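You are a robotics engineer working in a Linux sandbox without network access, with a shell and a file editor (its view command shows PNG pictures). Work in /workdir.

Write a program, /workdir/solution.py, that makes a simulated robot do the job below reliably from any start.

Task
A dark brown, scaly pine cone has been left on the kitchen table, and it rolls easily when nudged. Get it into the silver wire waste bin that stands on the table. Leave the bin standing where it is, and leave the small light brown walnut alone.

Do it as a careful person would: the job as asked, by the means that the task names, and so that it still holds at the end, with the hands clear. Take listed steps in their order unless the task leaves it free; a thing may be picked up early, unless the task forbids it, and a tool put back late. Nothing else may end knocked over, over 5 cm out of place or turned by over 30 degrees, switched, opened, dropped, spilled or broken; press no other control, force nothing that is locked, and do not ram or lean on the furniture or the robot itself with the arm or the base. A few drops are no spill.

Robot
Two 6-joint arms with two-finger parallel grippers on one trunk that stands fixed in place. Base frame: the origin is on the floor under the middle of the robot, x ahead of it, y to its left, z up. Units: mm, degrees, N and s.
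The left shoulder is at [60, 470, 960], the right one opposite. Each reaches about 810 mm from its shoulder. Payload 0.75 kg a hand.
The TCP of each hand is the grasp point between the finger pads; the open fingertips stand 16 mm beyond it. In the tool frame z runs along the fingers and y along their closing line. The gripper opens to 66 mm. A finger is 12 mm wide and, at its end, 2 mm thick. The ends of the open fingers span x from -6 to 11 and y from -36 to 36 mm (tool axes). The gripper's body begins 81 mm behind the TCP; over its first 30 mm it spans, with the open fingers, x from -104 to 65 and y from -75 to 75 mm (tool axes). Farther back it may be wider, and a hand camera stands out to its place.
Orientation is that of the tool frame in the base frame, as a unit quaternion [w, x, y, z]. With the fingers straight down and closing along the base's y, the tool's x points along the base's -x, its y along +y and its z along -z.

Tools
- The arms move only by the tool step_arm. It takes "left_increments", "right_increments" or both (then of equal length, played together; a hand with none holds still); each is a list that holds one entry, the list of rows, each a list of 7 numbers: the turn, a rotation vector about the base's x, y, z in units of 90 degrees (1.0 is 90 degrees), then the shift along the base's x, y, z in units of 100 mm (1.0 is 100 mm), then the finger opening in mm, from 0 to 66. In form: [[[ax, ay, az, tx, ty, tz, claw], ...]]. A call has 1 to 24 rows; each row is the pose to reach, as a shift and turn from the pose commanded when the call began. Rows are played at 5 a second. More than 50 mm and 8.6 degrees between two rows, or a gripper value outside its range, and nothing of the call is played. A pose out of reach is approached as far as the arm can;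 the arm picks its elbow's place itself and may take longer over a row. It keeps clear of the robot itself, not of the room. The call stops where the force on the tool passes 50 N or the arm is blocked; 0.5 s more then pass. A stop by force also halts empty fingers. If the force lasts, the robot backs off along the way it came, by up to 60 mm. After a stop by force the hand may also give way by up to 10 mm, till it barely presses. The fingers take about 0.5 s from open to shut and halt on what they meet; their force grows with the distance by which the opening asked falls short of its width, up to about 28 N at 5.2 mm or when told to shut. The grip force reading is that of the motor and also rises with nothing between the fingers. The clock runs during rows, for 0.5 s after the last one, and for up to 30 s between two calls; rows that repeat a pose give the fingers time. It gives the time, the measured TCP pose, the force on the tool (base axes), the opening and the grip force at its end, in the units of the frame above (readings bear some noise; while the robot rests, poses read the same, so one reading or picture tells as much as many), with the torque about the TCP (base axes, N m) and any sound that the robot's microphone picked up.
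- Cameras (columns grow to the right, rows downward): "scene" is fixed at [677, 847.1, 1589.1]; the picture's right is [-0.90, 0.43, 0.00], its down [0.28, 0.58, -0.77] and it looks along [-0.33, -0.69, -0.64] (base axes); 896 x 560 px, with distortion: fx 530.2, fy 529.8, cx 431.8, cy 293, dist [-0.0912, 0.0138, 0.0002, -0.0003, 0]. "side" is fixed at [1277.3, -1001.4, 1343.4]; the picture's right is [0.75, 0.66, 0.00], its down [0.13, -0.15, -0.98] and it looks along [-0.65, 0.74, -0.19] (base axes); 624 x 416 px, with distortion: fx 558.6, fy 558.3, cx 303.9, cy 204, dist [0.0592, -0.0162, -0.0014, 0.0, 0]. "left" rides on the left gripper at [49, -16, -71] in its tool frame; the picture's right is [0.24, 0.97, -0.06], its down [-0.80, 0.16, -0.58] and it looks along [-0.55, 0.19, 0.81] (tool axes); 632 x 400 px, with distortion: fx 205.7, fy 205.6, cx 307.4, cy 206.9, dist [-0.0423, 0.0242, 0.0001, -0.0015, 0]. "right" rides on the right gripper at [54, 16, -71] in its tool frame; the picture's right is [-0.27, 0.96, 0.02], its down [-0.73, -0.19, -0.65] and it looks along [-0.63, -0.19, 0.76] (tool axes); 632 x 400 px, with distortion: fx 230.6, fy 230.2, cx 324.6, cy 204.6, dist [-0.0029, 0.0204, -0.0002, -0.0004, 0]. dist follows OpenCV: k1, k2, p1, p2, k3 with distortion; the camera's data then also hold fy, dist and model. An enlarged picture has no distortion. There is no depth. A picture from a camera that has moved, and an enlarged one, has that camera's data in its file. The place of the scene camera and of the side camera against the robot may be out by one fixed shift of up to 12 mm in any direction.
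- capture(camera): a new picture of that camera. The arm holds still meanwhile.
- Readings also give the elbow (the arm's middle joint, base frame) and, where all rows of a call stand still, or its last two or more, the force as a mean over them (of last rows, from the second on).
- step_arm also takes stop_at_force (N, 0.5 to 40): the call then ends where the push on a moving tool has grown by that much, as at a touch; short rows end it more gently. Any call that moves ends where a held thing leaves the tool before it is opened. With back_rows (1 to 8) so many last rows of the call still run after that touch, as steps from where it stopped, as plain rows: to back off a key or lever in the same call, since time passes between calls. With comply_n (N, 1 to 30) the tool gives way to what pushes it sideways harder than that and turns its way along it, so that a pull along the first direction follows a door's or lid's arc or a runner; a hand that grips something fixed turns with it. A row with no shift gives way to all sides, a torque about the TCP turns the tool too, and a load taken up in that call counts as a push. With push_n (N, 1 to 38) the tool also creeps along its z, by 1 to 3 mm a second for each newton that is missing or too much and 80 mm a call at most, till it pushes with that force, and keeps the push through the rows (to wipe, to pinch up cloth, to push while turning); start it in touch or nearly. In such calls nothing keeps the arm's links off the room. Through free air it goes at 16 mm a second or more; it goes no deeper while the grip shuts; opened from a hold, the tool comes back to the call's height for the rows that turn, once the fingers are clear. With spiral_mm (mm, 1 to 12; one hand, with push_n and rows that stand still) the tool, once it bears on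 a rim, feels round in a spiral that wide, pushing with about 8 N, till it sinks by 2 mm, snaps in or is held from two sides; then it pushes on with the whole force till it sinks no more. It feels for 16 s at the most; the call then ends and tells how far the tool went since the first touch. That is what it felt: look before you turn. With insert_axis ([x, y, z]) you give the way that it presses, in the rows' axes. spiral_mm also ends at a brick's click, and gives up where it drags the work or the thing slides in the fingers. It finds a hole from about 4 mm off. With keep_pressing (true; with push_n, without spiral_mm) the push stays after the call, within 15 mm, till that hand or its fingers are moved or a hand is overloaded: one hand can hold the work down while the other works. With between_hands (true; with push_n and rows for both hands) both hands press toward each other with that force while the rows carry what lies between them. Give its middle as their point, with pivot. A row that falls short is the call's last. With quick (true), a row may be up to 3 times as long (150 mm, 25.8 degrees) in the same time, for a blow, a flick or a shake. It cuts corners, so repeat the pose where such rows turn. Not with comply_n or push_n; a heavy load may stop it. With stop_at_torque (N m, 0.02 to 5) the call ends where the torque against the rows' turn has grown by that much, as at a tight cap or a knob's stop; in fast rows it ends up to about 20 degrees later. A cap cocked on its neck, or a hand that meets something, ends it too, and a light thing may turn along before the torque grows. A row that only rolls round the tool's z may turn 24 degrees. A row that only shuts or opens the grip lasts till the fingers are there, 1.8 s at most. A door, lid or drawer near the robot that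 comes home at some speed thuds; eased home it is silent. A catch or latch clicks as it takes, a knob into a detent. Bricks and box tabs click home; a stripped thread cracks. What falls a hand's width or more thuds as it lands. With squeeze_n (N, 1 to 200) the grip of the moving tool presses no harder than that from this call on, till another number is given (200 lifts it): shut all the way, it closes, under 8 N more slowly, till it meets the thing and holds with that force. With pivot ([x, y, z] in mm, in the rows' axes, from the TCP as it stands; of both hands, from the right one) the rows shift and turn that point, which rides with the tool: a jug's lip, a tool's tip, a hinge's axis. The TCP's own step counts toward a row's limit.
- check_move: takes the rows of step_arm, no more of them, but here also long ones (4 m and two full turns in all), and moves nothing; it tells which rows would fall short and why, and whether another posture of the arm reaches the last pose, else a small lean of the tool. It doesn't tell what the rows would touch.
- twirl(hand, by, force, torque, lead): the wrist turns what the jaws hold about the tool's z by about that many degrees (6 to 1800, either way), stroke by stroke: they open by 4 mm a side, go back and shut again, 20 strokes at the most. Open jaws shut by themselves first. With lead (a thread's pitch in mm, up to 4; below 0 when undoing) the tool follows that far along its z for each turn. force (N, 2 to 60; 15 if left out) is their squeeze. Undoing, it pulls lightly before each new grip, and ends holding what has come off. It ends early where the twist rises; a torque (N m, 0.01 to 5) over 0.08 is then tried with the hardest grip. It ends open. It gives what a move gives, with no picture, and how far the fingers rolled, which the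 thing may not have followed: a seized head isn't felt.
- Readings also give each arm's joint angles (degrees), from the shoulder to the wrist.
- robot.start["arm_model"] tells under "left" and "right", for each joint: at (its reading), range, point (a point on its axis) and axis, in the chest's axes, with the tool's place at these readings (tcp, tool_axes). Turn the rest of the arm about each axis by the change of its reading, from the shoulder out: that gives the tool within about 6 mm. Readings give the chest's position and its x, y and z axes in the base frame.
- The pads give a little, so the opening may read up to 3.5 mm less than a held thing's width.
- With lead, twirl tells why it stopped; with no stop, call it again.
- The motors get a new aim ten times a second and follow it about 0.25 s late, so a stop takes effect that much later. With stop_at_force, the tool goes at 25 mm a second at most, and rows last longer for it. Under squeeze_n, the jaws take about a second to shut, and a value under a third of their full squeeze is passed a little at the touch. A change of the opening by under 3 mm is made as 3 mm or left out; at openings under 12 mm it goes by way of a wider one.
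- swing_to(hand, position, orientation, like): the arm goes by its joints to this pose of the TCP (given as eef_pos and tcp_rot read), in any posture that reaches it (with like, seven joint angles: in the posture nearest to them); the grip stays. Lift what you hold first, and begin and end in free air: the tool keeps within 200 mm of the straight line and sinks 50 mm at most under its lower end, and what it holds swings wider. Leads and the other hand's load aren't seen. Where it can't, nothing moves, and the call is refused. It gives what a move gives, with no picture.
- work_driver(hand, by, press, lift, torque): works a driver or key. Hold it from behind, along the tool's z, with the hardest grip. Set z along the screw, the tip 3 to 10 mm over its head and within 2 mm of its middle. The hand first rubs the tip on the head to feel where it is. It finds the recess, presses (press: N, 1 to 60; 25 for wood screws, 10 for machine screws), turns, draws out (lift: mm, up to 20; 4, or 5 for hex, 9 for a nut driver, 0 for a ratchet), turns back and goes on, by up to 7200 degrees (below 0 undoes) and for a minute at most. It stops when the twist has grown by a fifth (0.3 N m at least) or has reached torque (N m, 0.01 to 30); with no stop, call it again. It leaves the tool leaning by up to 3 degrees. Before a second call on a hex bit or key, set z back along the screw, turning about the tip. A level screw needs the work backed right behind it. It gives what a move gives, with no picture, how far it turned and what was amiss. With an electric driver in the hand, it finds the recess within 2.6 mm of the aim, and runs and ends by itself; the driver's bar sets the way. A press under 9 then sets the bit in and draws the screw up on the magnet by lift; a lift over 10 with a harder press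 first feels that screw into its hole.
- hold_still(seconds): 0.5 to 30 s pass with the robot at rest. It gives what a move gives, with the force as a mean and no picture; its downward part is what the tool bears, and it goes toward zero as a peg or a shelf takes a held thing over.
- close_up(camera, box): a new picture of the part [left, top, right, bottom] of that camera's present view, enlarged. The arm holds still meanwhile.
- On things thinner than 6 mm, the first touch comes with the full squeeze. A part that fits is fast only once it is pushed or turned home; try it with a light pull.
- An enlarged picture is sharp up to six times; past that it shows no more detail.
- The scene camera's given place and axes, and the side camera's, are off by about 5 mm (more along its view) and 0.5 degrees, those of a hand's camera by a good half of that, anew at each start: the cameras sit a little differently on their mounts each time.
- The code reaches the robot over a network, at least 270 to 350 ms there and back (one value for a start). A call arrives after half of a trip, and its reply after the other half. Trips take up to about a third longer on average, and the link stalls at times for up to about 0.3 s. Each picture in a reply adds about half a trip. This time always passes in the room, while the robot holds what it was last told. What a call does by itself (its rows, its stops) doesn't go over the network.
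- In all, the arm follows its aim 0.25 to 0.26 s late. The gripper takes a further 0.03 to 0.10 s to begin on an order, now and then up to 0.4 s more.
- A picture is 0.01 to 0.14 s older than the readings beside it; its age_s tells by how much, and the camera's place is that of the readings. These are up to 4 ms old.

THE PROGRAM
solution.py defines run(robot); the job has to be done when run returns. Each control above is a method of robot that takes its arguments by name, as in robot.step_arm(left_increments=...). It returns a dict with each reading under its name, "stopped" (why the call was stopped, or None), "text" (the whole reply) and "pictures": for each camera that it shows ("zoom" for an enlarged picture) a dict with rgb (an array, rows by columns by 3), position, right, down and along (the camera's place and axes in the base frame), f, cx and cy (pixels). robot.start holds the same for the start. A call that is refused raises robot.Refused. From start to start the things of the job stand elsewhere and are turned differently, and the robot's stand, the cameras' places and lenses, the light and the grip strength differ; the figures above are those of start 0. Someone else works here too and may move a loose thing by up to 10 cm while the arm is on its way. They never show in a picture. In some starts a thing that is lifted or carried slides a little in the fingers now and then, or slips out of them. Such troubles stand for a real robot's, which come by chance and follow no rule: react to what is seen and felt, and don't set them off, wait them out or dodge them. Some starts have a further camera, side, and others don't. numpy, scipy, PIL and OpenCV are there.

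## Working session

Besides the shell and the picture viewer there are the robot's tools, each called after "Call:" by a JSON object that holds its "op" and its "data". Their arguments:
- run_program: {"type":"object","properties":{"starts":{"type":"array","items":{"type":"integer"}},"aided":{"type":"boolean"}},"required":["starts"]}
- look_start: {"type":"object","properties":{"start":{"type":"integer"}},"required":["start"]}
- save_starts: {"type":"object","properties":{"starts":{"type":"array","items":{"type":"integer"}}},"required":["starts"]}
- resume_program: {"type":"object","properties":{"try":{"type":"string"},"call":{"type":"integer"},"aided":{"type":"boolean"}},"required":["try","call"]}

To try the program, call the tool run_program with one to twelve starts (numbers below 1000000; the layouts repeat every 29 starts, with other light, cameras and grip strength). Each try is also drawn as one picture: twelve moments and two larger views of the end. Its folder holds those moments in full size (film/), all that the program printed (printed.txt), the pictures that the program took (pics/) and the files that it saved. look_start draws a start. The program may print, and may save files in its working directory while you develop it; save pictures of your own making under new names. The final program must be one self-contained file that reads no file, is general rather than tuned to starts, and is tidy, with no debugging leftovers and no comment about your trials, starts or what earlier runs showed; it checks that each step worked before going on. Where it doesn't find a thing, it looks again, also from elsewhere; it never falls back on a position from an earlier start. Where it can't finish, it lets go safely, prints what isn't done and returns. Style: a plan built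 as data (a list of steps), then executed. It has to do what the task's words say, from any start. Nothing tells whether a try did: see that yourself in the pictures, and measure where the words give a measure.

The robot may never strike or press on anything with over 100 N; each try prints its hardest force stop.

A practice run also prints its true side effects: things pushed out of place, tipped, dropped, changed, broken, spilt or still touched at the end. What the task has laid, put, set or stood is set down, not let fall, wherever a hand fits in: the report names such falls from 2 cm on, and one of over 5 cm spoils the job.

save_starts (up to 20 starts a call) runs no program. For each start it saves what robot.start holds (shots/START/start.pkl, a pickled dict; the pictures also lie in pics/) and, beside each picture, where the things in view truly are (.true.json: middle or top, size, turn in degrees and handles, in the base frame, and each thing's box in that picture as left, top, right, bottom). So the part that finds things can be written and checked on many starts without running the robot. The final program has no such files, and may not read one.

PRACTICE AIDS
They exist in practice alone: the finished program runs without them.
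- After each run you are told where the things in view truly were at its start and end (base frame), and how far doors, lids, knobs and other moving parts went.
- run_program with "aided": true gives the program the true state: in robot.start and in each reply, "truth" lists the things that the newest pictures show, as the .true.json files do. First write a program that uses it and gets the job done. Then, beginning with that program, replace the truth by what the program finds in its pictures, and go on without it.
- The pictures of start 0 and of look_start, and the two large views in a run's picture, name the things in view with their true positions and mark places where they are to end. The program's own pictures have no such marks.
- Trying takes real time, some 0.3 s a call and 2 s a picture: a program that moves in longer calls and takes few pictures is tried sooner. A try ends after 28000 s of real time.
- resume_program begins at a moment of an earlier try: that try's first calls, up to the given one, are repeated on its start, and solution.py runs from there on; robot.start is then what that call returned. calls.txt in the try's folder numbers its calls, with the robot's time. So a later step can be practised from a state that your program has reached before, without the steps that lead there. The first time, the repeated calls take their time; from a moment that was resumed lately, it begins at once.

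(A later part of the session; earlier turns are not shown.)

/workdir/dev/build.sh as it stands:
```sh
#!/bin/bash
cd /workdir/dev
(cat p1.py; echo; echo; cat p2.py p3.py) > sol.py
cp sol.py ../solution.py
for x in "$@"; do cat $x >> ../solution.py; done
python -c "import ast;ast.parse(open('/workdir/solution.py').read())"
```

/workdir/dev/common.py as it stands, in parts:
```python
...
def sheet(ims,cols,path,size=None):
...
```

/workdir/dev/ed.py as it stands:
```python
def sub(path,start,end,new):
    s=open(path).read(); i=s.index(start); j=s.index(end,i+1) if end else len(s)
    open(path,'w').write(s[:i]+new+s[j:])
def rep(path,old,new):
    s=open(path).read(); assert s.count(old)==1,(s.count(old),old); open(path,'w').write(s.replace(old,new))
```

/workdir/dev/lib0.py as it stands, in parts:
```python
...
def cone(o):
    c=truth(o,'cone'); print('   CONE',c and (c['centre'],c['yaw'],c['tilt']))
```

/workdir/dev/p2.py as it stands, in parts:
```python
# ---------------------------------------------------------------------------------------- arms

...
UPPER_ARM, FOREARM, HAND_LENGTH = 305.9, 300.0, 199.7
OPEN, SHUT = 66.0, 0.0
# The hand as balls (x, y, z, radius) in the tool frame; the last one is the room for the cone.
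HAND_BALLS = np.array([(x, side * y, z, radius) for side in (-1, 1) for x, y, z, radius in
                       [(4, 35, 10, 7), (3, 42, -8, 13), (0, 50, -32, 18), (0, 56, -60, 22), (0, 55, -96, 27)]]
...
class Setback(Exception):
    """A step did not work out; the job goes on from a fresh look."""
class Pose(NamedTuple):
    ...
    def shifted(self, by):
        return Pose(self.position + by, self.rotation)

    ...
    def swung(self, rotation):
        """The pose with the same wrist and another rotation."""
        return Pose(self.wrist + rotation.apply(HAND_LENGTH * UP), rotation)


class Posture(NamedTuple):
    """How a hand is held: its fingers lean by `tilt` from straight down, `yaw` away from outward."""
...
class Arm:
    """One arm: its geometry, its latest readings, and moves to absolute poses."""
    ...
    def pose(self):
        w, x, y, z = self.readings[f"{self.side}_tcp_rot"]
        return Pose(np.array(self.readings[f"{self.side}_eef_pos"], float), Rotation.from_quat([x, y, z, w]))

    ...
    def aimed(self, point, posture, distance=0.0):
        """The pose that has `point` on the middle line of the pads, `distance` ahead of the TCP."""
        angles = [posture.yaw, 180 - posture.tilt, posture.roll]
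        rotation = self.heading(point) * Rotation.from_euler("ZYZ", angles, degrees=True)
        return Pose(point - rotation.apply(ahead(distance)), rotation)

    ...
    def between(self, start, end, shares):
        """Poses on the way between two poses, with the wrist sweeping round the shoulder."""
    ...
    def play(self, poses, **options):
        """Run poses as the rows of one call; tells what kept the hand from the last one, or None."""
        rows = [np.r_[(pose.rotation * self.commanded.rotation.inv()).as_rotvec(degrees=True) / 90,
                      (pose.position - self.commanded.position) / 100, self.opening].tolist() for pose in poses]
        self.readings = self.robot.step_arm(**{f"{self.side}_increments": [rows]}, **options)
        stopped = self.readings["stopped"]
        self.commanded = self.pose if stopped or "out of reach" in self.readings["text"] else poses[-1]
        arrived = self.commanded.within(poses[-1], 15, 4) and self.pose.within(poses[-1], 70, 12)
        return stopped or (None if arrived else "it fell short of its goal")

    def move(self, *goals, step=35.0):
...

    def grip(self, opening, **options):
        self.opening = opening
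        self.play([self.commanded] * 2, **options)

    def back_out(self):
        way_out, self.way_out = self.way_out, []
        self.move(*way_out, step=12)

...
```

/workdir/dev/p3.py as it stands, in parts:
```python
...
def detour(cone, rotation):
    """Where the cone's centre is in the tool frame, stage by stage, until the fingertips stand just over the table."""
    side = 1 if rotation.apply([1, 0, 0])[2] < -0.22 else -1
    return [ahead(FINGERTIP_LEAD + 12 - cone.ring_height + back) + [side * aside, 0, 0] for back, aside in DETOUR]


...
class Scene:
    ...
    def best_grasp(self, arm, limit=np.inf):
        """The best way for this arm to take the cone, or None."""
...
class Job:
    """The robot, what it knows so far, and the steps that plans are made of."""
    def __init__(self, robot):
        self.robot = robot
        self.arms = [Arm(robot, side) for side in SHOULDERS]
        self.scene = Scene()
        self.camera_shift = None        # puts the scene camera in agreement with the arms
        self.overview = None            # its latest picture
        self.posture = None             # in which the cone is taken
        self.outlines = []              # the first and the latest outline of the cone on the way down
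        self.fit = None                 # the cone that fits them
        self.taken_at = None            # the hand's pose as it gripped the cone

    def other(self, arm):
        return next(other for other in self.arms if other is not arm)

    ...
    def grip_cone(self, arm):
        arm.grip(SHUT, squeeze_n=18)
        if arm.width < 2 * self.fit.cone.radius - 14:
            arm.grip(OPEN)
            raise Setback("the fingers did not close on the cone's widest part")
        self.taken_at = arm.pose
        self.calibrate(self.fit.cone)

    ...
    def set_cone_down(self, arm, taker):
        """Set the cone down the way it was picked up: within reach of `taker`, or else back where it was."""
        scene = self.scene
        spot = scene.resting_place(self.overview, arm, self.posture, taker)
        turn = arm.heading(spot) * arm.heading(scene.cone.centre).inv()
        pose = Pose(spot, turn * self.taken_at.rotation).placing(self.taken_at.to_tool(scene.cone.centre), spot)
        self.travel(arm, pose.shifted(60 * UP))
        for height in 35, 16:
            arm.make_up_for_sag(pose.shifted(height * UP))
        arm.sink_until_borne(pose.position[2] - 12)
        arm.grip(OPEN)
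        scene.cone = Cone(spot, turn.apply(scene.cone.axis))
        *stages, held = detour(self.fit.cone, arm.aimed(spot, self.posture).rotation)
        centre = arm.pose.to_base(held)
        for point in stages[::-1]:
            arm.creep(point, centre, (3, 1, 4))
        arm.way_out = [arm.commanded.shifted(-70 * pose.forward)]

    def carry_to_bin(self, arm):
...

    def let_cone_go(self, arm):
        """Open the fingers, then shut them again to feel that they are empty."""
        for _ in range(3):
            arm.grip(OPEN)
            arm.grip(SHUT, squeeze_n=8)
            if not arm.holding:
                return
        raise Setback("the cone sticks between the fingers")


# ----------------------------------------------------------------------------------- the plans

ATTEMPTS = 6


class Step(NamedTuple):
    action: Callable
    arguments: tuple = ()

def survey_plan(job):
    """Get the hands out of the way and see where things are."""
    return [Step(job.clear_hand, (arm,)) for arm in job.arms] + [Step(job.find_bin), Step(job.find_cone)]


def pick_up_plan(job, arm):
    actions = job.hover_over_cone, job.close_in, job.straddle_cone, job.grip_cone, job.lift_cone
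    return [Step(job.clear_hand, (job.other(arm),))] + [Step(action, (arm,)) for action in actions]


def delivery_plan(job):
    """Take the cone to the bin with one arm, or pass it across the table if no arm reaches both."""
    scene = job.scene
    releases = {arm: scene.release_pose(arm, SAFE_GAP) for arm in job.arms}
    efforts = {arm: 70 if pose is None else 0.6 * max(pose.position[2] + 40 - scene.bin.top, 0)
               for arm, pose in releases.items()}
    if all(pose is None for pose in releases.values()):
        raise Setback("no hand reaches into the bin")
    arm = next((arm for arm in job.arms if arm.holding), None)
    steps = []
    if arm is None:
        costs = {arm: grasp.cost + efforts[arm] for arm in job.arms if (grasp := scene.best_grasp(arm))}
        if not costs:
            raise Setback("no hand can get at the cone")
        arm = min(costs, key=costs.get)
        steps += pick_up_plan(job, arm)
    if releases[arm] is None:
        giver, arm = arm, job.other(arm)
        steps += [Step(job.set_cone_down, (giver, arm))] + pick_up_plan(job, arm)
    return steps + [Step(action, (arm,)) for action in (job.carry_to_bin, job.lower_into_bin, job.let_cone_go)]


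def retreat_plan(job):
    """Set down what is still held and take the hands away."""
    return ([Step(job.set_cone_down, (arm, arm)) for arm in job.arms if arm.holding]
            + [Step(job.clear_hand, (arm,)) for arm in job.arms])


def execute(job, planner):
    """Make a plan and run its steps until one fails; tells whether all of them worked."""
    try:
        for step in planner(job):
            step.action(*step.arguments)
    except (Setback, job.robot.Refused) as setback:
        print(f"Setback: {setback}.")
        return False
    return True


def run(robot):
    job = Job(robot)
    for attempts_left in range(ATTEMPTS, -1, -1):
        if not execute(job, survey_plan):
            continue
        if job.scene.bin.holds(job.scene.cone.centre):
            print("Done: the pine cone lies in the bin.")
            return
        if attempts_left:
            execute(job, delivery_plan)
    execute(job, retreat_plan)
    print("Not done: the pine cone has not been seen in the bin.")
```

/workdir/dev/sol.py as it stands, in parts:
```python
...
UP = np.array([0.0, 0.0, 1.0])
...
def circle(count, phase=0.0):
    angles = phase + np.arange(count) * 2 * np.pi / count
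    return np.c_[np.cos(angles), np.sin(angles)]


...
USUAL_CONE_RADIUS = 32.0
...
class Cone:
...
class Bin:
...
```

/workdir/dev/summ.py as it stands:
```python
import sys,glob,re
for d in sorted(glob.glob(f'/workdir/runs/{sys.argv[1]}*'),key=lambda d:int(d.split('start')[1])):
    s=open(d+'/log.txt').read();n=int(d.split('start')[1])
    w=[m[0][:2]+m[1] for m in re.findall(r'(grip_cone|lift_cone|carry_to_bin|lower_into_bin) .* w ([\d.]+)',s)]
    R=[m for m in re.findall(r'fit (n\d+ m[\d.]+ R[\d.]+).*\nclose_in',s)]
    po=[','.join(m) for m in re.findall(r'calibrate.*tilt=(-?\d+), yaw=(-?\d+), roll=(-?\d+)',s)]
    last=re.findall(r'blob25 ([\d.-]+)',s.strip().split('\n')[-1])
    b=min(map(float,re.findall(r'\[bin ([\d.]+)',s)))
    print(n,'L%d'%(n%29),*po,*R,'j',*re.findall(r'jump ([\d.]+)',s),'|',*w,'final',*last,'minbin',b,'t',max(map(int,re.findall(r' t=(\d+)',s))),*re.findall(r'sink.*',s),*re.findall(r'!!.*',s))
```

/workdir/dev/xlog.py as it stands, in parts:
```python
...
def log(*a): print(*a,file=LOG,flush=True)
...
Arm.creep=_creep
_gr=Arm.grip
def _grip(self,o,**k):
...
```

```bash
cd /workdir/runs/018_start122 && sed -n '/close_in/,$p' log.txt | cut -c1-160 | head -48; tail -22 log.txt | cut -c1-160; ls film; sed -n 28,52p calls.txt | tr '\n' ';'; tail -3 ../018_start142/log.txt | cut -c1-300
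```

```text
close_in 0.2s left t=41 [657.8 392.6 816.5] miss [-6.8  0.4 -4.2] w 66.0 
   creep 2s [24.   0.  32.4] miss [2.2 0.2 3.2] tilt 19.8
   creep 3s [26.   0.  14.4] miss [ 0.1  0.4 -2.4] tilt 20.8
   creep 2s [22.   0.  -2.6] miss [0.2 0.  1.1] tilt 20.8
   creep 3s [ 4.   0.  -2.6] miss [-1.6 -0.3  1.9] tilt 14.6
straddle_cone 0.0s left t=50 [667.2 392.3 777.5] miss [-6.   0.8 -3.5] w 66.0 
   grip 0.0 63.0 
 [blob25 0.51] calibrate 0.0s [460.5 -17.7 746.6] R132.1 None None cone [663.3 391.4 777.2] [-0.  0.  1.] wal [537.5 399.  766. ] Posture(tilt=15, yaw=0, roll=0
grip_cone 0.0s left t=52 [667.2 393.2 777.5] miss [-6.1  1.7 -3.5] w 63.0 
lift_cone 0.0s left t=58 [ 677.6  390.8 1103.4] miss [  4.5   0.6 -30.7] w 63.0 
 [bin 0.125] track_bin 2.8s [460.5 -19.6 746.6] R132.7 False None
carry_to_bin 3.0s left t=62 [ 485.8  -47.9 1128.1] miss [-3.1  0.4 -7.3] w 63.0 
lower_into_bin 0.2s left t=70 [ 485.3  -51.3 1018.8] miss [-2.6 -0.8 -0.7] w 63.0 
   grip 66.0 66.0 
   grip 0.0 65.0 
   grip 66.0 65.0 
   grip 0.0 65.0 
   grip 66.0 65.0 
   grip 0.0 65.0 
!! let_cone_go Setback('the cone sticks between the fingers')
clear_hand 0.0s left t=82 [ 489.6  -55.9 1098. ] miss [  3.7  -0.4 -38.6] w 65.0 
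clear_hand 0.0s right t=4 [ 331.4 -469.9 1188.6] miss [-2.6  0.1 -1.4] w 66.0 
 [bin 0.121] find_bin 6.8s [460.9 -19.3 746.6] R132.3 None None
find_cone 0.0s cone [663.3 391.4 777.2] [-0.  0.  1.] wal [537.5 399.  766. ] Posture(tilt=15, yaw=0, roll=0)
 [bin 0.121] track_bin 2.6s [460.9 -19.3 746.6] R132.3 False None
carry_to_bin 2.8s left t=91 [ 489.8  -56.3 1099.5] miss [  4.3  -1.1 -36.3] w 65.0 
lower_into_bin 0.3s left t=99 [ 485.1  -51.2 1019. ] miss [-2.6 -1.5 -0.5] w 65.0 
   grip 66.0 65.0 
   grip 0.0 65.0 
   grip 66.0 65.0 
   grip 0.0 65.0 
   grip 66.0 65.0 
   grip 0.0 65.0 
!! let_cone_go Setback('the cone sticks between the fingers')
clear_hand 0.0s left t=111 [ 489.6  -55.6 1098.4] miss [  3.7  -0.8 -37.3] w 65.0 
clear_hand 0.0s right t=4 [ 331.4 -469.9 1188.6] miss [-2.6  0.1 -1.4] w 66.0 
 [bin 0.117] find_bin 6.4s [460.7 -19.5 746.6] R132.6 None None
find_cone 0.0s cone [663.3 391.4 777.2] [-0.  0.  1.] wal [537.5 399.  766. ] Posture(tilt=15, yaw=0, roll=0)
 [bin 0.121] track_bin 2.6s [461.  -19.2 746.6] R132.4 False None
carry_to_bin 2.8s left t=119 [ 489.7  -55.7 1098.9] miss [  3.6  -0.5 -37.5] w 64.8 
lower_into_bin 0.2s left t=127 [ 485.7  -51.3 1019.7] miss [-2.2 -1.2  0.2] w 64.8 
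   grip 66.0 64.8 
   grip 0.0 64.8 
   grip 66.0 64.8 
   grip 0.0 64.8 
   grip 66.0 64.8 
   grip 0.0 64.8 
!! let_cone_go Setback('the cone sticks between the fingers')
 [bin 0.119] track_bin 2.4s [461.  -19.2 746.6] R132.4 False None
carry_to_bin 2.6s left t=200 [ 490.6  -55.9 1099.7] miss [  4.6  -0.3 -36.1] w 64.8 
lower_into_bin 0.2s left t=207 [ 485.9  -50.  1017.7] miss [-3.1 -0.3 -1.8] w 64.8 
   grip 66.0 64.8 
   grip 0.0 64.8 
   grip 66.0 64.8 
   grip 0.0 64.8 
   grip 66.0 64.8 
   grip 0.0 64.8 
!! let_cone_go Setback('the cone sticks between the fingers')
clear_hand 0.0s left t=219 [ 490.8  -56.1 1099.2] miss [  4.8  -0.3 -36.7] w 64.8 
clear_hand 0.0s right t=4 [ 331.4 -469.9 1188.6] miss [-2.6  0.1 -1.4] w 66.0 
 [bin 0.122] find_bin 6.4s [461.  -19.1 746.6] R132.2 None None
find_cone 0.0s cone [663.3 391.4 777.2] [-0.  0.  1.] wal [537.5 399.  766. ] Posture(tilt=15, yaw=0, roll=0)
   sink 16.7 14.2 11.6 9.5 7.5 4.9 2.9 1.6 -0.9 -5.0 -6.4 -9.4 -9.7 -9.6 -9.8 tilt 15.7
   grip 66.0 65.6 
   creep 6s [22.   0.  -2.6] miss [-1.5  0.3 -1.5] tilt 22.1
   creep 2s [26.   0.  14.4] miss [ 2.   0.7 -0. ] tilt 23.7
   creep 2s [24.   0.  32.4] miss [ 1.2 -0.3 -0.2] tilt 22.1
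set_cone_down 0.1s left t=261 [405.5 263.4 808.8] miss [-6.5  1.  -9.6] w 66.0 
clear_hand 0.0s left t=268 [ 339.4  470.6 1183.1] miss [ 5.4  0.6 -6.9] w 66.0 
clear_hand 0.0s right t=4 [ 331.4 -469.9 1188.6] miss [-2.6  0.1 -1.4] w 66.0 
00_0s.png
01_21s.png
02_41s.png
03_58s.png
04_82s.png
05_99s.png
06_119s.png
07_138s.png
08_165s.png
09_183s.png
10_219s.png
11_268s.png
28 54.0 s step_arm;29 57.5 s step_arm;30 61.6 s step_arm;31 62.0 s capture;32 66.4 s step_arm;33 69.5 s step_arm;34 71.6 s step_arm;35 73.1 s step_arm;36 74.8 s step_arm;37 76.1 s step_arm;38 77.9 s step_arm;39 79.2 s step_arm;40 82.3 s step_arm;41 82.7 s capture;42 91.3 s step_arm;43 91.7 s capture;44 95.9 s step_arm;45 99.0 s step_arm;46 101.1 s step_arm;47 102.5 s step_arm;48 103.8 s step_arm;49 105.1 s step_arm;50 106.4 s step_arm;51 107.9 s step_arm;52 110.8 s step_arm;clear_hand 0.0s right t=90 [ 338.1 -473.5 1186.8] miss [ 4.1 -3.4 -3.2] w 65.9 
 [bin 0.203] find_bin 5.3s [365.4 126.7 751.6] R122.8 None [-28.8   1.2   0. ]
 [blob25 0.52]  [blob25 0.04]  [blob25 0.52]  [blob25 0.26]  [blob25 0.09]  [blob25 0.26]  [blob25 0.78]  [blob25 0.12]  [blob25 0.78]  [blob13 0.43] find_cone 0.2s cone [363.  117.  783.6] [0. 0. 1.] wal [ 539.5 -254.   766. ] Posture(tilt=0, yaw=0, roll=0)
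```

View /workdir/runs/018_start122/film.png

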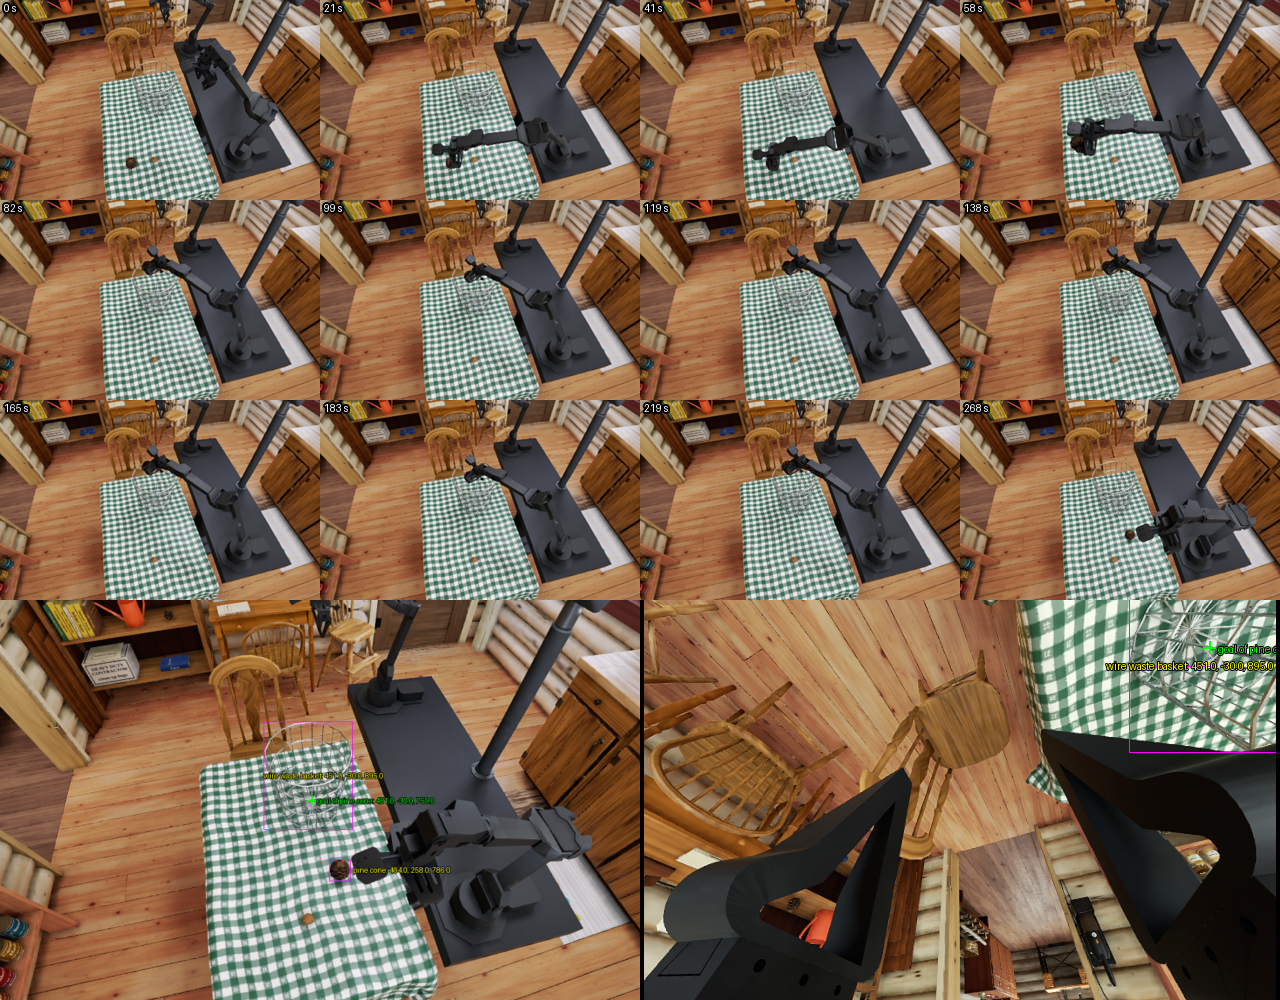

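```bash
cd /workdir/dev && cat > xstick.py <<'E'


def run(robot):
    job=Job(robot);arm=job.arms[0]
    def st(n): print(n,arm.width,arm.readings['left_finger_force'],arm.readings.get('heard'),arm.pose.position.round())
    arm.opening=SHUT
    st('start');robot.capture(camera='left')
    arm.grip(OPEN);st('open');robot.capture(camera='left')
    arm.readings=robot.hold_still(seconds=2);st('wait');robot.capture(camera='left')
    base=arm.commanded
    for r in (30,-30,0):
        arm.move(Pose(base.position,base.rotation*Rotation.from_euler('z',r,degrees=True)));st('roll%d'%r);robot.capture(camera='left')
    for r in (-12,12,0):
        arm.move(Pose(base.position+[0,0,20],base.rotation*Rotation.from_euler('y',r,degrees=True)));st('pitch%d'%r);robot.capture(camera='left')
E
./build.sh xstick.py
```

```text
(no output)
```

Call:
{"op": "resume_program", "data": {"try": "018_start122", "call": 33}}

```text
start 122: the program ran to its end; ended at 92 s after 17 calls; force stops 0; side effects: none; picture: runs/019_start122/film.png
truly, at the start (base frame, mm): pine cone middle [666.0, 390.0, 786.0], turned 40.0 degrees; wire waste basket middle [451.0, -30.0, 895.0], turned -170.0 degrees
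truly, at the end (base frame, mm): pine cone middle [430.0, -45.0, 783.0], turned 175.0 degrees; wire waste basket middle [452.0, -30.0, 895.0], turned -170.0 degrees; gingham tablecloth middle [494.0, 163.0, 640.0], its own corners [[891.0, 631.0, 430.0], [157.0, 630.0, 314.0], [229.0, -368.0, 317.0], [900.0, -295.0, 442.0]], 42% lying open
start 63.0 16.3 None [ 485.  -51. 1019.]
open 66.0 0.0 None [ 486.  -51. 1018.]
wait 66.0 0.1 thud [ 486.  -51. 1018.]
roll30 66.0 0.0 None [ 484.  -51. 1017.]
roll-30 66.0 0.1 None [ 486.  -49. 1014.]
roll0 66.0 0.1 None [ 484.  -50. 1015.]
pitch-12 66.0 0.0 None [ 487.  -52. 1009.]
pitch12 66.0 0.1 None [ 485.  -51. 1034.]
pitch0 66.0 0.1 None [ 486.  -52. 1003.]
```

```bash
cd /workdir/dev && ls ../runs/019_start122/pics | head -30; python - <<'E'
from common import *
fs=[f for f in sorted(glob.glob('/workdir/runs/019_start122/pics/*left.png'))][-9:][:3]
print(fs)
sheet([cv2.imread(f)[...,::-1] for f in fs],3,'v.png',(560,354))
E
```

```text
044_left.json
044_left.png
047_left.json
047_left.png
049_left.json
049_left.png
052_left.json
052_left.png
054_left.json
054_left.png
057_left.json
057_left.png
059_left.json
059_left.png
061_left.json
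061_left.png
064_left.json
064_left.png
['/workdir/runs/019_start122/pics/044_left.png', '/workdir/runs/019_start122/pics/047_left.png', '/workdir/runs/019_start122/pics/049_left.png']
```

View /workdir/dev/v.png

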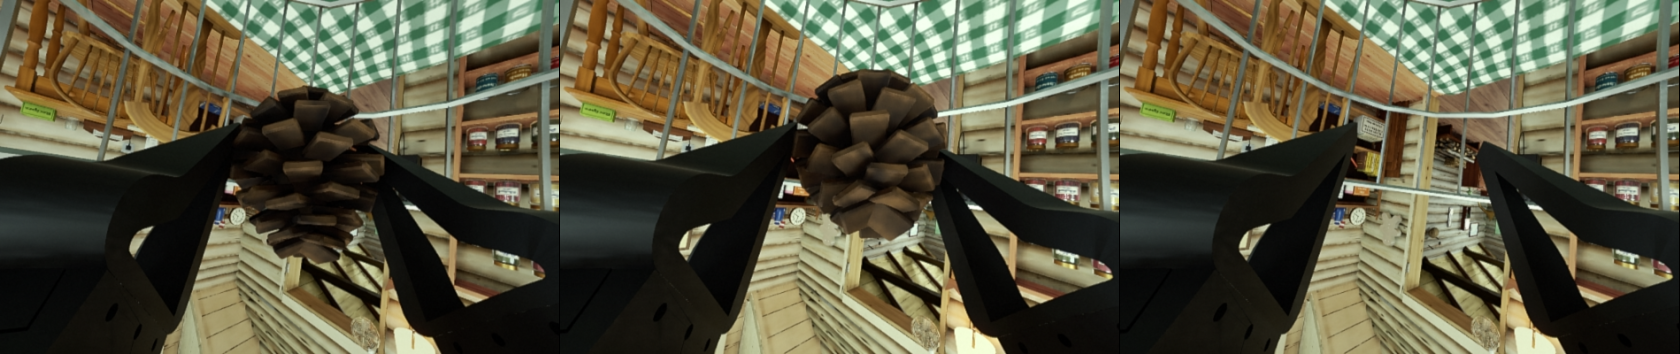

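Call:
{"op": "resume_program", "data": {"try": "018_start122", "call": 35}}

```text
start 122: the program ran to its end; ended at 95 s after 17 calls; force stops 0; side effects: pine cone is still touched; picture: runs/020_start122/film.png
truly, at the start (base frame, mm): pine cone middle [666.0, 390.0, 786.0], turned 40.0 degrees; wire waste basket middle [451.0, -30.0, 895.0], turned -170.0 degrees
truly, at the end (base frame, mm): pine cone middle [476.0, -52.0, 1002.0], turned 7.0 degrees; wire waste basket middle [451.0, -30.0, 895.0], turned -170.0 degrees; gingham tablecloth middle [494.0, 163.0, 640.0], its own corners [[891.0, 633.0, 430.0], [157.0, 630.0, 314.0], [229.0, -368.0, 317.0], [900.0, -295.0, 442.0]], 42% lying open
start 65.0 6.8 None [ 486.  -52. 1018.]
open 65.0 6.4 None [ 486.  -52. 1018.]
wait 65.0 6.5 None [ 486.  -52. 1018.]
roll30 65.0 6.4 None [ 484.  -51. 1016.]
roll-30 65.0 6.2 None [ 485.  -50. 1014.]
roll0 65.0 6.8 None [ 486.  -50. 1014.]
pitch-12 65.0 6.4 None [ 487.  -52. 1008.]
pitch12 65.0 7.0 None [ 486.  -52. 1027.]
pitch0 65.0 6.7 None [ 486.  -53. 1002.]
```

```bash
cd /workdir/dev && cat > xstick.py <<'E'


def run(robot):
    job=Job(robot);arm=job.arms[0]
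    def st(n): print(n,arm.width,arm.readings['left_finger_force'],arm.readings.get('heard'),arm.pose.position.round(),[l for l in arm.readings['text'].split('\n') if not l.startswith(('left_','right_','time','chest'))])
    arm.opening=SHUT
    st('start')
    arm.grip(OPEN);st('open')
    arm.grip(62);st('62')
    arm.grip(OPEN);st('open')
    arm.grip(OPEN,squeeze_n=200);st('open200')
    arm.grip(SHUT,squeeze_n=200);st('hard')
    arm.grip(OPEN);st('open')
    arm.readings=robot.hold_still(seconds=2);st('wait')
    arm.grip(OPEN,squeeze_n=1);st('soft')
    arm.readings=robot.hold_still(seconds=2);st('wait')
E
./build.sh xstick.py
```

```text
(no output)
```

Call:
{"op": "resume_program", "data": {"try": "018_start122", "call": 35}}

```text
start 122: the program ran to its end; ended at 90 s after 9 calls; force stops 0; side effects: pine cone is still touched; picture: runs/021_start122/film.png
truly, at the start (base frame, mm): pine cone middle [666.0, 390.0, 786.0], turned 40.0 degrees; wire waste basket middle [451.0, -30.0, 895.0], turned -170.0 degrees
truly, at the end (base frame, mm): pine cone middle [476.0, -52.0, 1017.0], turned 8.0 degrees; wire waste basket middle [451.0, -30.0, 895.0], turned -170.0 degrees
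start 65.0 6.8 None [ 486.  -52. 1018.] ["left joints allow a turn about the tool's z of: [170.0, -170.0]"]
open 65.0 6.5 None [ 486.  -52. 1018.] ["left joints allow a turn about the tool's z of: [170.0, -170.0]"]
62 65.0 6.3 None [ 486.  -52. 1018.] ["left joints allow a turn about the tool's z of: [170.0, -170.0]"]
open 65.0 6.2 None [ 486.  -52. 1018.] ["left joints allow a turn about the tool's z of: [170.0, -170.0]"]
open200 65.0 6.3 None [ 486.  -52. 1018.] ["left joints allow a turn about the tool's z of: [170.0, -170.0]"]
hard 64.2 32.2 None [ 486.  -51. 1018.] ["left joints allow a turn about the tool's z of: [170.0, -170.0]"]
open 66.0 0.0 None [ 486.  -51. 1018.] ["left joints allow a turn about the tool's z of: [170.0, -170.0]"]
wait 66.0 0.1 None [ 486.  -51. 1018.] []
soft 66.0 0.1 None [ 486.  -51. 1018.] ["left joints allow a turn about the tool's z of: [170.0, -170.0]"]
wait 66.0 0.1 None [ 486.  -51. 1018.] []
```

```bash
cd /workdir/dev && cat > xstick.py <<'E'


def run(robot):
    job=Job(robot);arm=job.arms[0]
    def st(n): print(n,arm.width,arm.readings['left_finger_force'],arm.readings.get('heard'),arm.pose.position.round())
    arm.grip(SHUT,squeeze_n=200);st('hard')
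    arm.grip(OPEN);st('open');robot.capture(camera='left')
    base=arm.commanded
    arm.play([base.shifted(k*UP) for k in (15,0,15,0,15,0)]);st('bob')
    arm.play([base.shifted(k*UP) for k in (40,0,40,0,40,0)]);st('bob40')
    arm.play([base.swung(base.rotation*Rotation.from_euler('y',r,degrees=True)) for r in (-8,0,-8,0,-8,0)]);st('nod')
    arm.play([Pose(base.position,base.rotation*Rotation.from_euler('z',r,degrees=True)) for r in (12,-11,12,-11,12,0)]);st('wag')
    robot.capture(camera='left')
    base=base.shifted(60*UP)
    for r in (0,45,-45,80,-80,0):
        arm.move(Pose(base.position,base.rotation*Rotation.from_euler('z',r,degrees=True)));st('roll%d'%r)
    arm.move(arm.aimed(base.position,Posture(30)));st('down')
E
./build.sh xstick.py
```

```text
(no output)
```

Call:
{"op": "resume_program", "data": {"try": "018_start122", "call": 35}}

```text
start 122: the program crashed; ended at 108 s after 15 calls; force stops 0; side effects: pine cone is still touched; picture: runs/022_start122/film.png
truly, at the start (base frame, mm): pine cone middle [666.0, 390.0, 786.0], turned 40.0 degrees; wire waste basket middle [451.0, -30.0, 895.0], turned -170.0 degrees
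truly, at the end (base frame, mm): pine cone middle [477.0, -53.0, 1082.0], turned 7.0 degrees; wire waste basket middle [451.0, -30.0, 895.0], turned -170.0 degrees
hard 64.2 32.0 None [ 486.  -51. 1018.]
open 66.0 0.0 None [ 485.  -51. 1018.]
bob 66.0 0.0 None [ 485.  -50. 1019.]
bob40 66.0 0.1 None [ 485.  -51. 1015.]
nod 66.0 0.1 None [ 485.  -51. 1012.]
wag 66.0 0.0 None [ 485.  -50. 1013.]
roll0 66.0 0.1 None [ 486.  -51. 1074.]
roll45 66.0 0.0 None [ 485.  -52. 1073.]
roll-45 66.0 0.1 None [ 487.  -50. 1074.]
roll80 66.0 0.0 None [ 485.  -52. 1074.]
roll-80 66.0 0.0 None [ 486.  -50. 1074.]
roll0 66.0 0.1 None [ 486.  -52. 1068.]
Traceback (most recent call last):
  File "solution.py", line 1104, in run
    arm.move(arm.aimed(base.position,Posture(30)));st('down')
    ~~~~~~~~^^^^^^^^^^^^^^^^^^^^^^^^^^^^^^^^^^^^^^
  File "solution.py", line 589, in move
    raise Setback(f"the {self.side} arm stopped: {trouble}")
<run_path>.Setback: the left arm stopped: it fell short of its goal
```

```bash
cd /workdir/dev && python - <<'E'
from ed import *
P='p2.py'
sub(P,"    def grip(self, opening","    def back_out",'''    def shut(self, force=GRIP_FORCE):
        self.opening = SHUT
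        self.play([self.commanded] * 2, squeeze_n=force)

    def open(self):
        """Open the fingers. A very small change is left out, so a wide hold may need a full squeeze first."""
        for again in False, True:
            if again:
                self.shut(FULL_FORCE)
            self.opening = OPEN
            self.play([self.commanded] * 2)
            if self.width > OPEN - 0.7:
                return
        self.shut()
        raise Setback(f"the {self.side} fingers do not open")

    def rock(self):
        """Roll the hand gently to and fro for a few seconds."""
        position, rotation = self.commanded
        self.play([Pose(position, rotation * Rotation.from_rotvec(roll * UP, degrees=True)) for roll in (7, 0, -7, 0) * 3])

''')
rep(P,"OPEN, SHUT = 66.0, 0.0\n","OPEN, SHUT = 66.0, 0.0\nGRIP_FORCE, FULL_FORCE = 18, 200\n")
P='p3.py'
rep(P,"""                arm.grip(OPEN)
            arm.move(arm.home)""","""                arm.open()
            arm.move(arm.home)""")
rep(P,"""        arm.grip(SHUT, squeeze_n=18)
        if arm.width < 2 * self.fit.cone.radius - 14:
            arm.grip(OPEN)
""","""        arm.shut()
        if arm.width < 2 * self.fit.cone.radius - 14:
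            arm.open()
""")
rep(P,"""        arm.grip(OPEN)
        scene.cone = Cone(spot, turn.apply(scene.cone.axis))
        *stages, held = detour(self.fit.cone,""","""        arm.open()
        scene.cone, self.taken_at = replace(scene.cone, centre=spot, axis=turn.apply(scene.cone.axis)), pose
        *stages, held = detour(scene.cone,""")
rep(P,"        arm.way_out = [arm.commanded.shifted(-70 * pose.forward)]\n","        arm.move(arm.commanded.shifted(-90 * pose.forward), step=12)\n")
sub(P,"    def let_cone_go(self","# -------",'''    def let_cone_go(self, arm):
        """Open the fingers, and give a cone that nearly fills them time to slide out."""
        arm.open()
        for _ in range(3):
            if "thud" not in arm.readings["text"]:
                arm.rock()
        self.feel_empty(arm)
        self.scene.cone = Cone(self.scene.bin.foot + USUAL_CONE_RADIUS * UP)

    def feel_empty(self, arm):
        arm.shut()
        self.wedged = arm.holding
        if self.wedged:
            raise Setback("the cone sticks between the fingers")


''')
rep(P,"""as it gripped the cone
""","""as it gripped the cone
        self.wedged = False             # the cone stayed between the open fingers
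""")
rep(P,"""    return [Step(job.clear_hand, (job.other(arm),))] + [Step(action, (arm,)) for action in actions]""",
"""    return clearing_plan(job) + [Step(action, (arm,)) for action in actions]""")
sub(P,"def survey_plan","def pick_up_plan",'''def clearing_plan(job):
    return [Step(job.clear_hand, (arm,)) for arm in job.arms]


def survey_plan(job):
    """Get the hands out of the way and see where things are."""
    return clearing_plan(job) + [Step(job.find_bin), Step(job.find_cone)]


''')
rep(P,"""    if releases[arm] is None:
        giver, arm = arm, job.other(arm)
        steps += [Step(job.set_cone_down, (giver, arm))] + pick_up_plan(job, arm)
""","""    if releases[arm] is None or (arm.holding and job.wedged):
        giver, arm = arm, job.other(arm) if releases[arm] is None else arm
        steps += [Step(job.set_cone_down, (giver, arm)), Step(job.feel_empty, (giver,))] + pick_up_plan(job, arm)
""")
rep(P,'''or pass it across the table if no arm reaches both."""''','''by way of the table if it has to change hands or is wedged."""''')
sub(P,"def retreat_plan","def execute",'''def letting_go_plan(job):
    return [Step(job.set_cone_down, (arm, arm)) for arm in job.arms if arm.holding]


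''')
rep(P,"    execute(job, retreat_plan)\n","    execute(job, letting_go_plan)\n    execute(job, clearing_plan)\n")
s=open('xlog.py').read()
i=s.index('_gr=Arm.grip');j=s.index('_sk=')
s=s[:i]+'''def _wa(n):
    f=getattr(Arm,n)
    def g(self,*a): f(self,*a);log('   '+n,self.width,self.readings.get('heard') or '','T' if 'thud' in self.readings['text'] else '')
    setattr(Arm,n,g)
for n in 'open shut rock'.split(): _wa(n)
'''+s[j:]
open('xlog.py','w').write(s)
E
grep -n "\.grip(" p*.py; ./build.sh xlog.py; grep -h "grip 66" ../runs/01*/log.txt | awk '{print $3}' | sort | uniq -c
```

```text
     12 64.8
      5 65.0
      2 65.5
      3 65.6
      5 65.7
      8 65.8
     26 65.9
     36 66.0
      8 66.1
```

Call:
{"op": "run_program", "data": {"starts": [122,133]}}

```text
start 122: the program ran to its end; ended at 83 s after 37 calls; force stops 0; side effects: none; picture: runs/023_start122/film.png
truly, at the start (base frame, mm): pine cone middle [666.0, 390.0, 786.0], turned 40.0 degrees; wire waste basket middle [451.0, -30.0, 895.0], turned -170.0 degrees
truly, at the end (base frame, mm): pine cone middle [482.0, -64.0, 791.0], turned -3.0 degrees; wire waste basket middle [452.0, -30.0, 895.0], turned -170.0 degrees
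Done: the pine cone lies in the bin.

start 133: the program ran to its end; ended at 190 s after 113 calls; force stops 0; side effects: none; picture: runs/023_start133/film.png
truly, at the start (base frame, mm): pine cone middle [588.0, -155.0, 781.0], turned 4.0 degrees; wire waste basket middle [541.0, 198.0, 889.0], turned -21.0 degrees
truly, at the end (base frame, mm): pine cone middle [568.0, 252.0, 779.0], turned -78.0 degrees; wire waste basket middle [541.0, 198.0, 889.0], turned -21.0 degrees
Done: the pine cone lies in the bin.
```

```bash
cd /workdir/dev && python summ.py 023; grep -h -e '   open' -e '   shut' -e '   rock' ../runs/023*/log.txt | tr '\n' ';'
```

```text
122 L6 15,0,0 n45 m0.45 R32.6 j 4.9 1.7 0.7 | gr62.4 li62.4 ca62.4 lo62.4 final 0.62 0.63 minbin 0.12 t 82
133 L17 15,0,0 0,0,0 n48 m0.48 R32.2 n48 m0.36 R32.5 j 7.4 1.6 1.4 3.0 0.6 0.6 | gr58.8 li57.7 gr61.9 li60.9 ca60.9 lo60.2 final 0.94 minbin 0.189 t 189 sink 16.5 13.5 10.7 9.3 8.7 7.0 2.0 0.4 -0.2 -0.5 tilt 15.7
   shut 62.4  ;   open 66.0 thud T;   shut 0.0  ;   open 66.0  ;   shut 58.8  ;   open 66.1  ;   shut 0.0  ;   open 66.1  ;   shut 61.9  ;   open 66.1 thud T;   shut 0.0  ;   open 65.8  ;
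```

```bash
cd /workdir/dev && python - <<'E'
from ed import *
rep('p2.py',"            if self.width > OPEN - 0.7:\n","            if self.width > OPEN - 0.7 or self.readings[f\"{self.side}_finger_force\"] < 3:\n")
E
cat > xfault.py <<'E'

_run=run
def run(robot):
    rng=np.random.default_rng(int(abs(sum(robot.start['pictures']['scene']['position']))*10))
    S=dict(first=True,drop=int(rng.integers(1,4)))
    fc=Job.find_cone
    def find_cone(self):
        fc(self)
        if S['first']:
            S['first']=False;s=self.scene
            for _ in range(50):
                c=s.cone.centre+np.r_[circle(1,rng.uniform(0,7))[0]*95,0];b=s.bin.foot+np.r_[circle(1,rng.uniform(0,7))[0]*80,0]
                t=replace(s,cone=Cone(c),bin=Bin(b,s.bin.radius))
                if np.linalg.norm(c-b)>200 and any(t.best_grasp(a,60) for a in self.arms): break
            s.cone=Cone(c);s.bin.foot=b;log('FAKE',c,b)
    Job.find_cone=find_cone
    mv=Arm.move
    def move(self,*g,**k):
        if self.holding:
            S['drop']-=1
            if S['drop']==0:
                if len(g)>1:
                    g=(self.between(self.commanded,g[-1],np.array([0.4]))[0],)
                mv(self,*g,**k)
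                for o in (66,0): robot.step_arm(**{self.side+'_increments':[[[0]*6+[o]]*2]})
                log('!! DROP',self.pose.position)
                return mv(self,self.commanded.shifted(UP))
        return mv(self,*g,**k)
    Arm.move=move
    _run(robot)
E
./build.sh xlog.py xfault.py
```

```text
(no output)
```

Call:
{"op": "run_program", "data": {"starts": [2000], "aided": true}}

```text
start 2000: the program ran to its end; ended at 290 s after 155 calls; force stops 0; side effects: none; picture: runs/024_start2000/film.png
truly, at the start (base frame, mm): pine cone middle [530.0, -58.0, 794.0], turned 6.0 degrees; wire waste basket middle [471.0, 246.0, 887.0], turned -1.0 degrees
truly, at the end (base frame, mm): pine cone middle [480.0, 221.0, 798.0], turned 25.0 degrees; wire waste basket middle [471.0, 246.0, 887.0], turned -1.0 degrees
Setback: the cone slipped out of the fingers.
Setback: the fingers did not get round the cone.
Done: the pine cone lies in the bin.
```

```bash
cd /workdir/dev && grep -v creep ../runs/024*/log.txt | cut -c1-240
```

```text
clear_hand 0.0s left t=3 [ 338.1  471.1 1189.6] miss [ 4.1  1.1 -0.4] w 66.0 
clear_hand 0.0s right t=4 [ 333.1 -471.2 1187.8] miss [-0.9 -1.2 -2.2] w 66.0 
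 [bin 0.227] find_bin 5.7s [470.4 242.3 750. ] R122.7 None None
 [blob25 1.00]  [blob13 0.50] find_cone 0.0s cone [528. -63. 782.] [0. 0. 1.] wal None None
FAKE [524.2  31.9 782. ] [539.2 283.2 750. ]
clear_hand 0.0s left t=3 [ 338.1  471.1 1189.6] miss [ 4.1  1.1 -0.4] w 66.0 
clear_hand 0.0s right t=4 [ 333.1 -471.2 1187.8] miss [-0.9 -1.2 -2.2] w 66.0 
 [bin 0.223] track_bin 2.3s [470.4 242.4 750. ] R122.7 True None
 [bin 0.227] track_bin 2.6s [470.4 242.3 750. ] R122.8 False None
 [bin 0.232] track_bin 2.6s [470.4 242.3 750. ] R122.7 False None
 [blob25 0.77]  [blob13 0.15]  [bin 0.230] track_bin 2.6s [470.4 242.2 750. ] R122.7 False None
 [blob25 0.73]  [blob13 1.00]  m0.81 m0.79 m0.88 m0.77 m0.75 m0.90 m0.89 [bin 0.226] track_bin 2.5s [470.6 242.3 750. ] R122.7 False None
 [blob25 0.69]  [blob13 0.68]  m0.68 m0.68 m0.78 m0.68 m0.65 m0.85 m0.83hover_over_cone 13.8s left t=42 [418.9  -0.8 861.3] miss [ -7.2   2.7 -20.2] w 66.0  cone [524.2 -34.1 782. ] [0.1 0.  1. ] wal [ 572.9 -254.1  766. ] Posture(tilt=50, 
   fit n29 m0.60 R29.5 sl1.11 [536.7 -41.8 774.5] [0.1 0.  1. ] [2.2 3.6 2.4] jump 16.5
   fit n25 m0.57 R30.1 sl1.09 [541.8 -43.8 775.1] [0.1 0.  1. ] [2.  3.3 1.3] jump 4.7
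   fit n28 m0.58 R30.0 sl1.09 [542.5 -44.1 776.4] [0.1 0.  1. ] [2.  3.6 1.2] jump 0.7
close_in 0.2s left t=60 [514.1 -34.3 805.1] miss [-6.4 -0.8 -5.9] w 66.0 
straddle_cone 0.0s left t=71 [549.6 -47.7 781.1] miss [-7.6  2.5 -5. ] w 66.0 
   shut 50.5  
 [blob25 1.00] calibrate 0.0s [488.6 257.3 744.1] R122.7 None [18. 15.  0.] cone [542.5 -44.1 776.4] [0.1 0.  1. ] wal [ 572.9 -254.1  766. ] Posture(tilt=50, yaw=30, roll=0)
grip_cone 0.0s left t=73 [550.3 -48.8 781. ] miss [-6.3  2.3 -5.1] w 50.5 
!! DROP [547.1 -44.6 802.5]
!! lift_cone Setback('the cone slipped out of the fingers')
   open 65.8  
clear_hand 0.0s left t=92 [ 338.3  473.5 1186.2] miss [ 4.3  3.4 -3.8] w 65.8 
clear_hand 0.0s right t=4 [ 333.1 -471.2 1187.8] miss [-0.9 -1.2 -2.2] w 66.0 
 [bin 0.229] find_bin 6.4s [485.2 261.4 744.1] R123.5 None [18. 15.  0.]
 [blob25 0.97]  [blob13 0.28] find_cone 0.0s cone [501.   12.  776.1] [0. 0. 1.] wal [ 572.9 -254.1  766. ] Posture(tilt=50, yaw=30, roll=0)
clear_hand 0.0s left t=92 [ 338.3  473.5 1186.2] miss [ 4.3  3.4 -3.8] w 65.8 
clear_hand 0.0s right t=4 [ 333.1 -471.2 1187.8] miss [-0.9 -1.2 -2.2] w 66.0 
 [bin 0.226] track_bin 2.5s [485.2 261.6 744.1] R123.4 False [18. 15.  0.]
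 [bin 0.228] track_bin 2.7s [485.3 261.5 744.1] R123.5 False [18. 15.  0.]
 [blob25 1.00]  [blob13 0.15]  m1.36 m1.20 m0.61 m0.58 m0.60 m1.04 m1.33 [bin 0.229] track_bin 2.8s [485.2 261.5 744.1] R123.5 False [18. 15.  0.]
 [blob25 1.00]  [blob13 0.17]  m1.21 m0.96 m0.97 m0.55 m0.57 m0.94 m1.10 [bin 0.231] track_bin 2.6s [485.3 261.5 744.1] R123.4 False [18. 15.  0.]
 [blob25 0.99]  [blob13 0.28]  m1.11 m0.47 m0.61 m0.41 m0.43 m0.94 m0.86 [bin 0.227] track_bin 2.5s [485.3 261.5 744.1] R123.5 False [18. 15.  0.]
 [blob25 1.00]  [blob13 0.19]  m1.22 m0.94 m0.95 m0.53 m0.55 m1.02 m1.11 [bin 0.230] track_bin 2.3s [485.2 261.6 744.1] R123.5 False [18. 15.  0.]
 [blob25 0.96]  [blob13 0.29]  m1.18 m0.48 m0.62 m0.43 m0.46 m0.95 m0.86hover_over_cone 16.6s right t=141 [470.3 -40.3 895.2] miss [ -4.    2.4 -22.8] w 66.0  cone [484.7   5.2 776.1] [-0.6  0.8 -0.2] wal [ 572.9 -254.1  766. ] Posture(tilt
   fit n48 m0.44 R29.1 sl1.09 [486.   -1.  785.4] [-0.6  0.8 -0.2] [-0.4 -0.8 -0.4] jump 11.3
   fit n48 m0.42 R29.3 sl1.11 [485.3  -0.4 784.3] [-0.6  0.8 -0.3] [-0.  -1.  -0.4] jump 1.3
   fit n48 m0.39 R29.3 sl1.11 [484.9  -0.  783.6] [-0.6  0.8 -0.3] [ 0.  -1.1 -0.4] jump 0.7
close_in 0.3s right t=159 [480.6 -11.7 825.5] miss [-4.  -1.2 -6. ] w 66.0 
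!! straddle_cone Setback('the fingers did not get round the cone')
clear_hand 0.0s left t=92 [ 338.3  473.5 1186.2] miss [ 4.3  3.4 -3.8] w 65.8 
clear_hand 0.0s right t=178 [ 340.2 -470.  1185.1] miss [ 6.2  0.  -4.9] w 66.0 
 [bin 0.228] find_bin 8.5s [485.3 261.4 744.1] R123.5 None [18. 15.  0.]
 [blob25 1.00]  [blob13 0.43] find_cone 0.0s cone [484.7   5.2 776.1] [-0.6  0.8 -0.2] wal [ 572.9 -254.1  766. ] Posture(tilt=20, yaw=30, roll=-45)
clear_hand 0.0s left t=92 [ 338.3  473.5 1186.2] miss [ 4.3  3.4 -3.8] w 65.8 
clear_hand 0.0s right t=178 [ 340.2 -470.  1185.1] miss [ 6.2  0.  -4.9] w 66.0 
 [bin 0.228] track_bin 3.0s [485.2 261.4 744.1] R123.6 False [18. 15.  0.]
 [bin 0.228] track_bin 2.9s [485.3 261.5 744.1] R123.5 False [18. 15.  0.]
 [blob25 0.92]  [blob13 0.22]  m1.81 m0.68 m0.66 m0.65 m0.67 m1.34 m1.33 [bin 0.226] track_bin 2.4s [485.2 261.5 744.1] R123.6 False [18. 15.  0.]
 [blob25 0.97]  [blob13 0.99]  m1.44 m1.82 m0.79 m0.79 m1.09 m1.22 m1.21 [bin 0.234] track_bin 2.4s [485.2 261.4 744.1] R123.6 False [18. 15.  0.]
 [blob25 0.96]  [blob13 1.00]  m1.53 m1.14 m0.73 m0.72 m1.19 m1.30 m1.29hover_over_cone 12.6s left t=218 [442.3  29.  900.9] miss [ -5.8   1.8 -12.6] w 65.8  cone [484.7 -15.8 776.1] [-0.2  0.9 -0.4] wal [ 596.  -332.1  760.1] Posture(tilt=
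   fit n48 m0.63 R29.3 sl1.16 [486.4  -8.7 783.3] [-0.2  0.9 -0.4] [-2.5  2.4 -1.8] jump 10.3
   fit n48 m0.59 R29.0 sl1.16 [487.3  -7.  785.1] [-0.2  0.9 -0.3] [-2.1  2.7 -1.7] jump 1.4
   fit n47 m0.62 R29.0 sl1.16 [487.8  -6.7 784.9] [-0.2  0.9 -0.4] [-2.2  2.6 -1.7] jump 0.2
close_in 0.2s left t=233 [478.7   3.6 825.3] miss [-7.9  0.3 -2.7] w 65.8 
straddle_cone 0.1s left t=258 [490.5  -9.  785.7] miss [-4.2 -7.7 -0.6] w 65.5 
   shut 54.8  
 [blob25 0.96] calibrate 0.0s [467.2 258.4 754.7] R123.6 None [ 0. 12.  0.] cone [487.8  -6.7 784.9] [-0.2  0.9 -0.4] wal [ 596.  -332.1  760.1] Posture(tilt=25, yaw=0, roll=30)
grip_cone 0.1s left t=259 [492.9  -6.  785.2] miss [-4.8 -3.9 -1.1] w 54.8 
lift_cone 0.3s left t=265 [ 481.3   13.5 1092.1] miss [  2.9   0.9 -31.1] w 54.8 
 [bin 0.215] track_bin 3.3s [473.  250.9 754.7] R122.2 False [ 0. 12.  0.]
carry_to_bin 3.4s left t=267 [ 512.5  234.  1110.3] miss [  2.5  -0.8 -13.7] w 54.8 
lower_into_bin 0.1s left t=276 [512.1 230.8 941.1] miss [-3.8  0.6  3.6] w 54.8 
   open 65.8 thud T
   shut 0.0  
let_cone_go 0.0s left t=281 [511.8 229.9 940.4] miss [-3.6 -0.3  2.9] w 0.0 
   open 65.8  
clear_hand 0.0s left t=290 [ 340.   469.6 1184.7] miss [ 6.  -0.4 -5.3] w 65.8 
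clear_hand 0.0s right t=178 [ 340.2 -470.  1185.1] miss [ 6.2  0.  -4.9] w 66.0 
 [bin 0.229] find_bin 5.6s [472.9 251.2 754.7] R122.0 None [ 0. 12.  0.]
 [blob25 0.65]  [blob25 0.65]  [blob13 0.29] find_cone 0.0s cone [473.  250.9 786.7] [0. 0. 1.] wal [ 596.  -332.1  760.1] Posture(tilt=25, yaw=0, roll=30)
```

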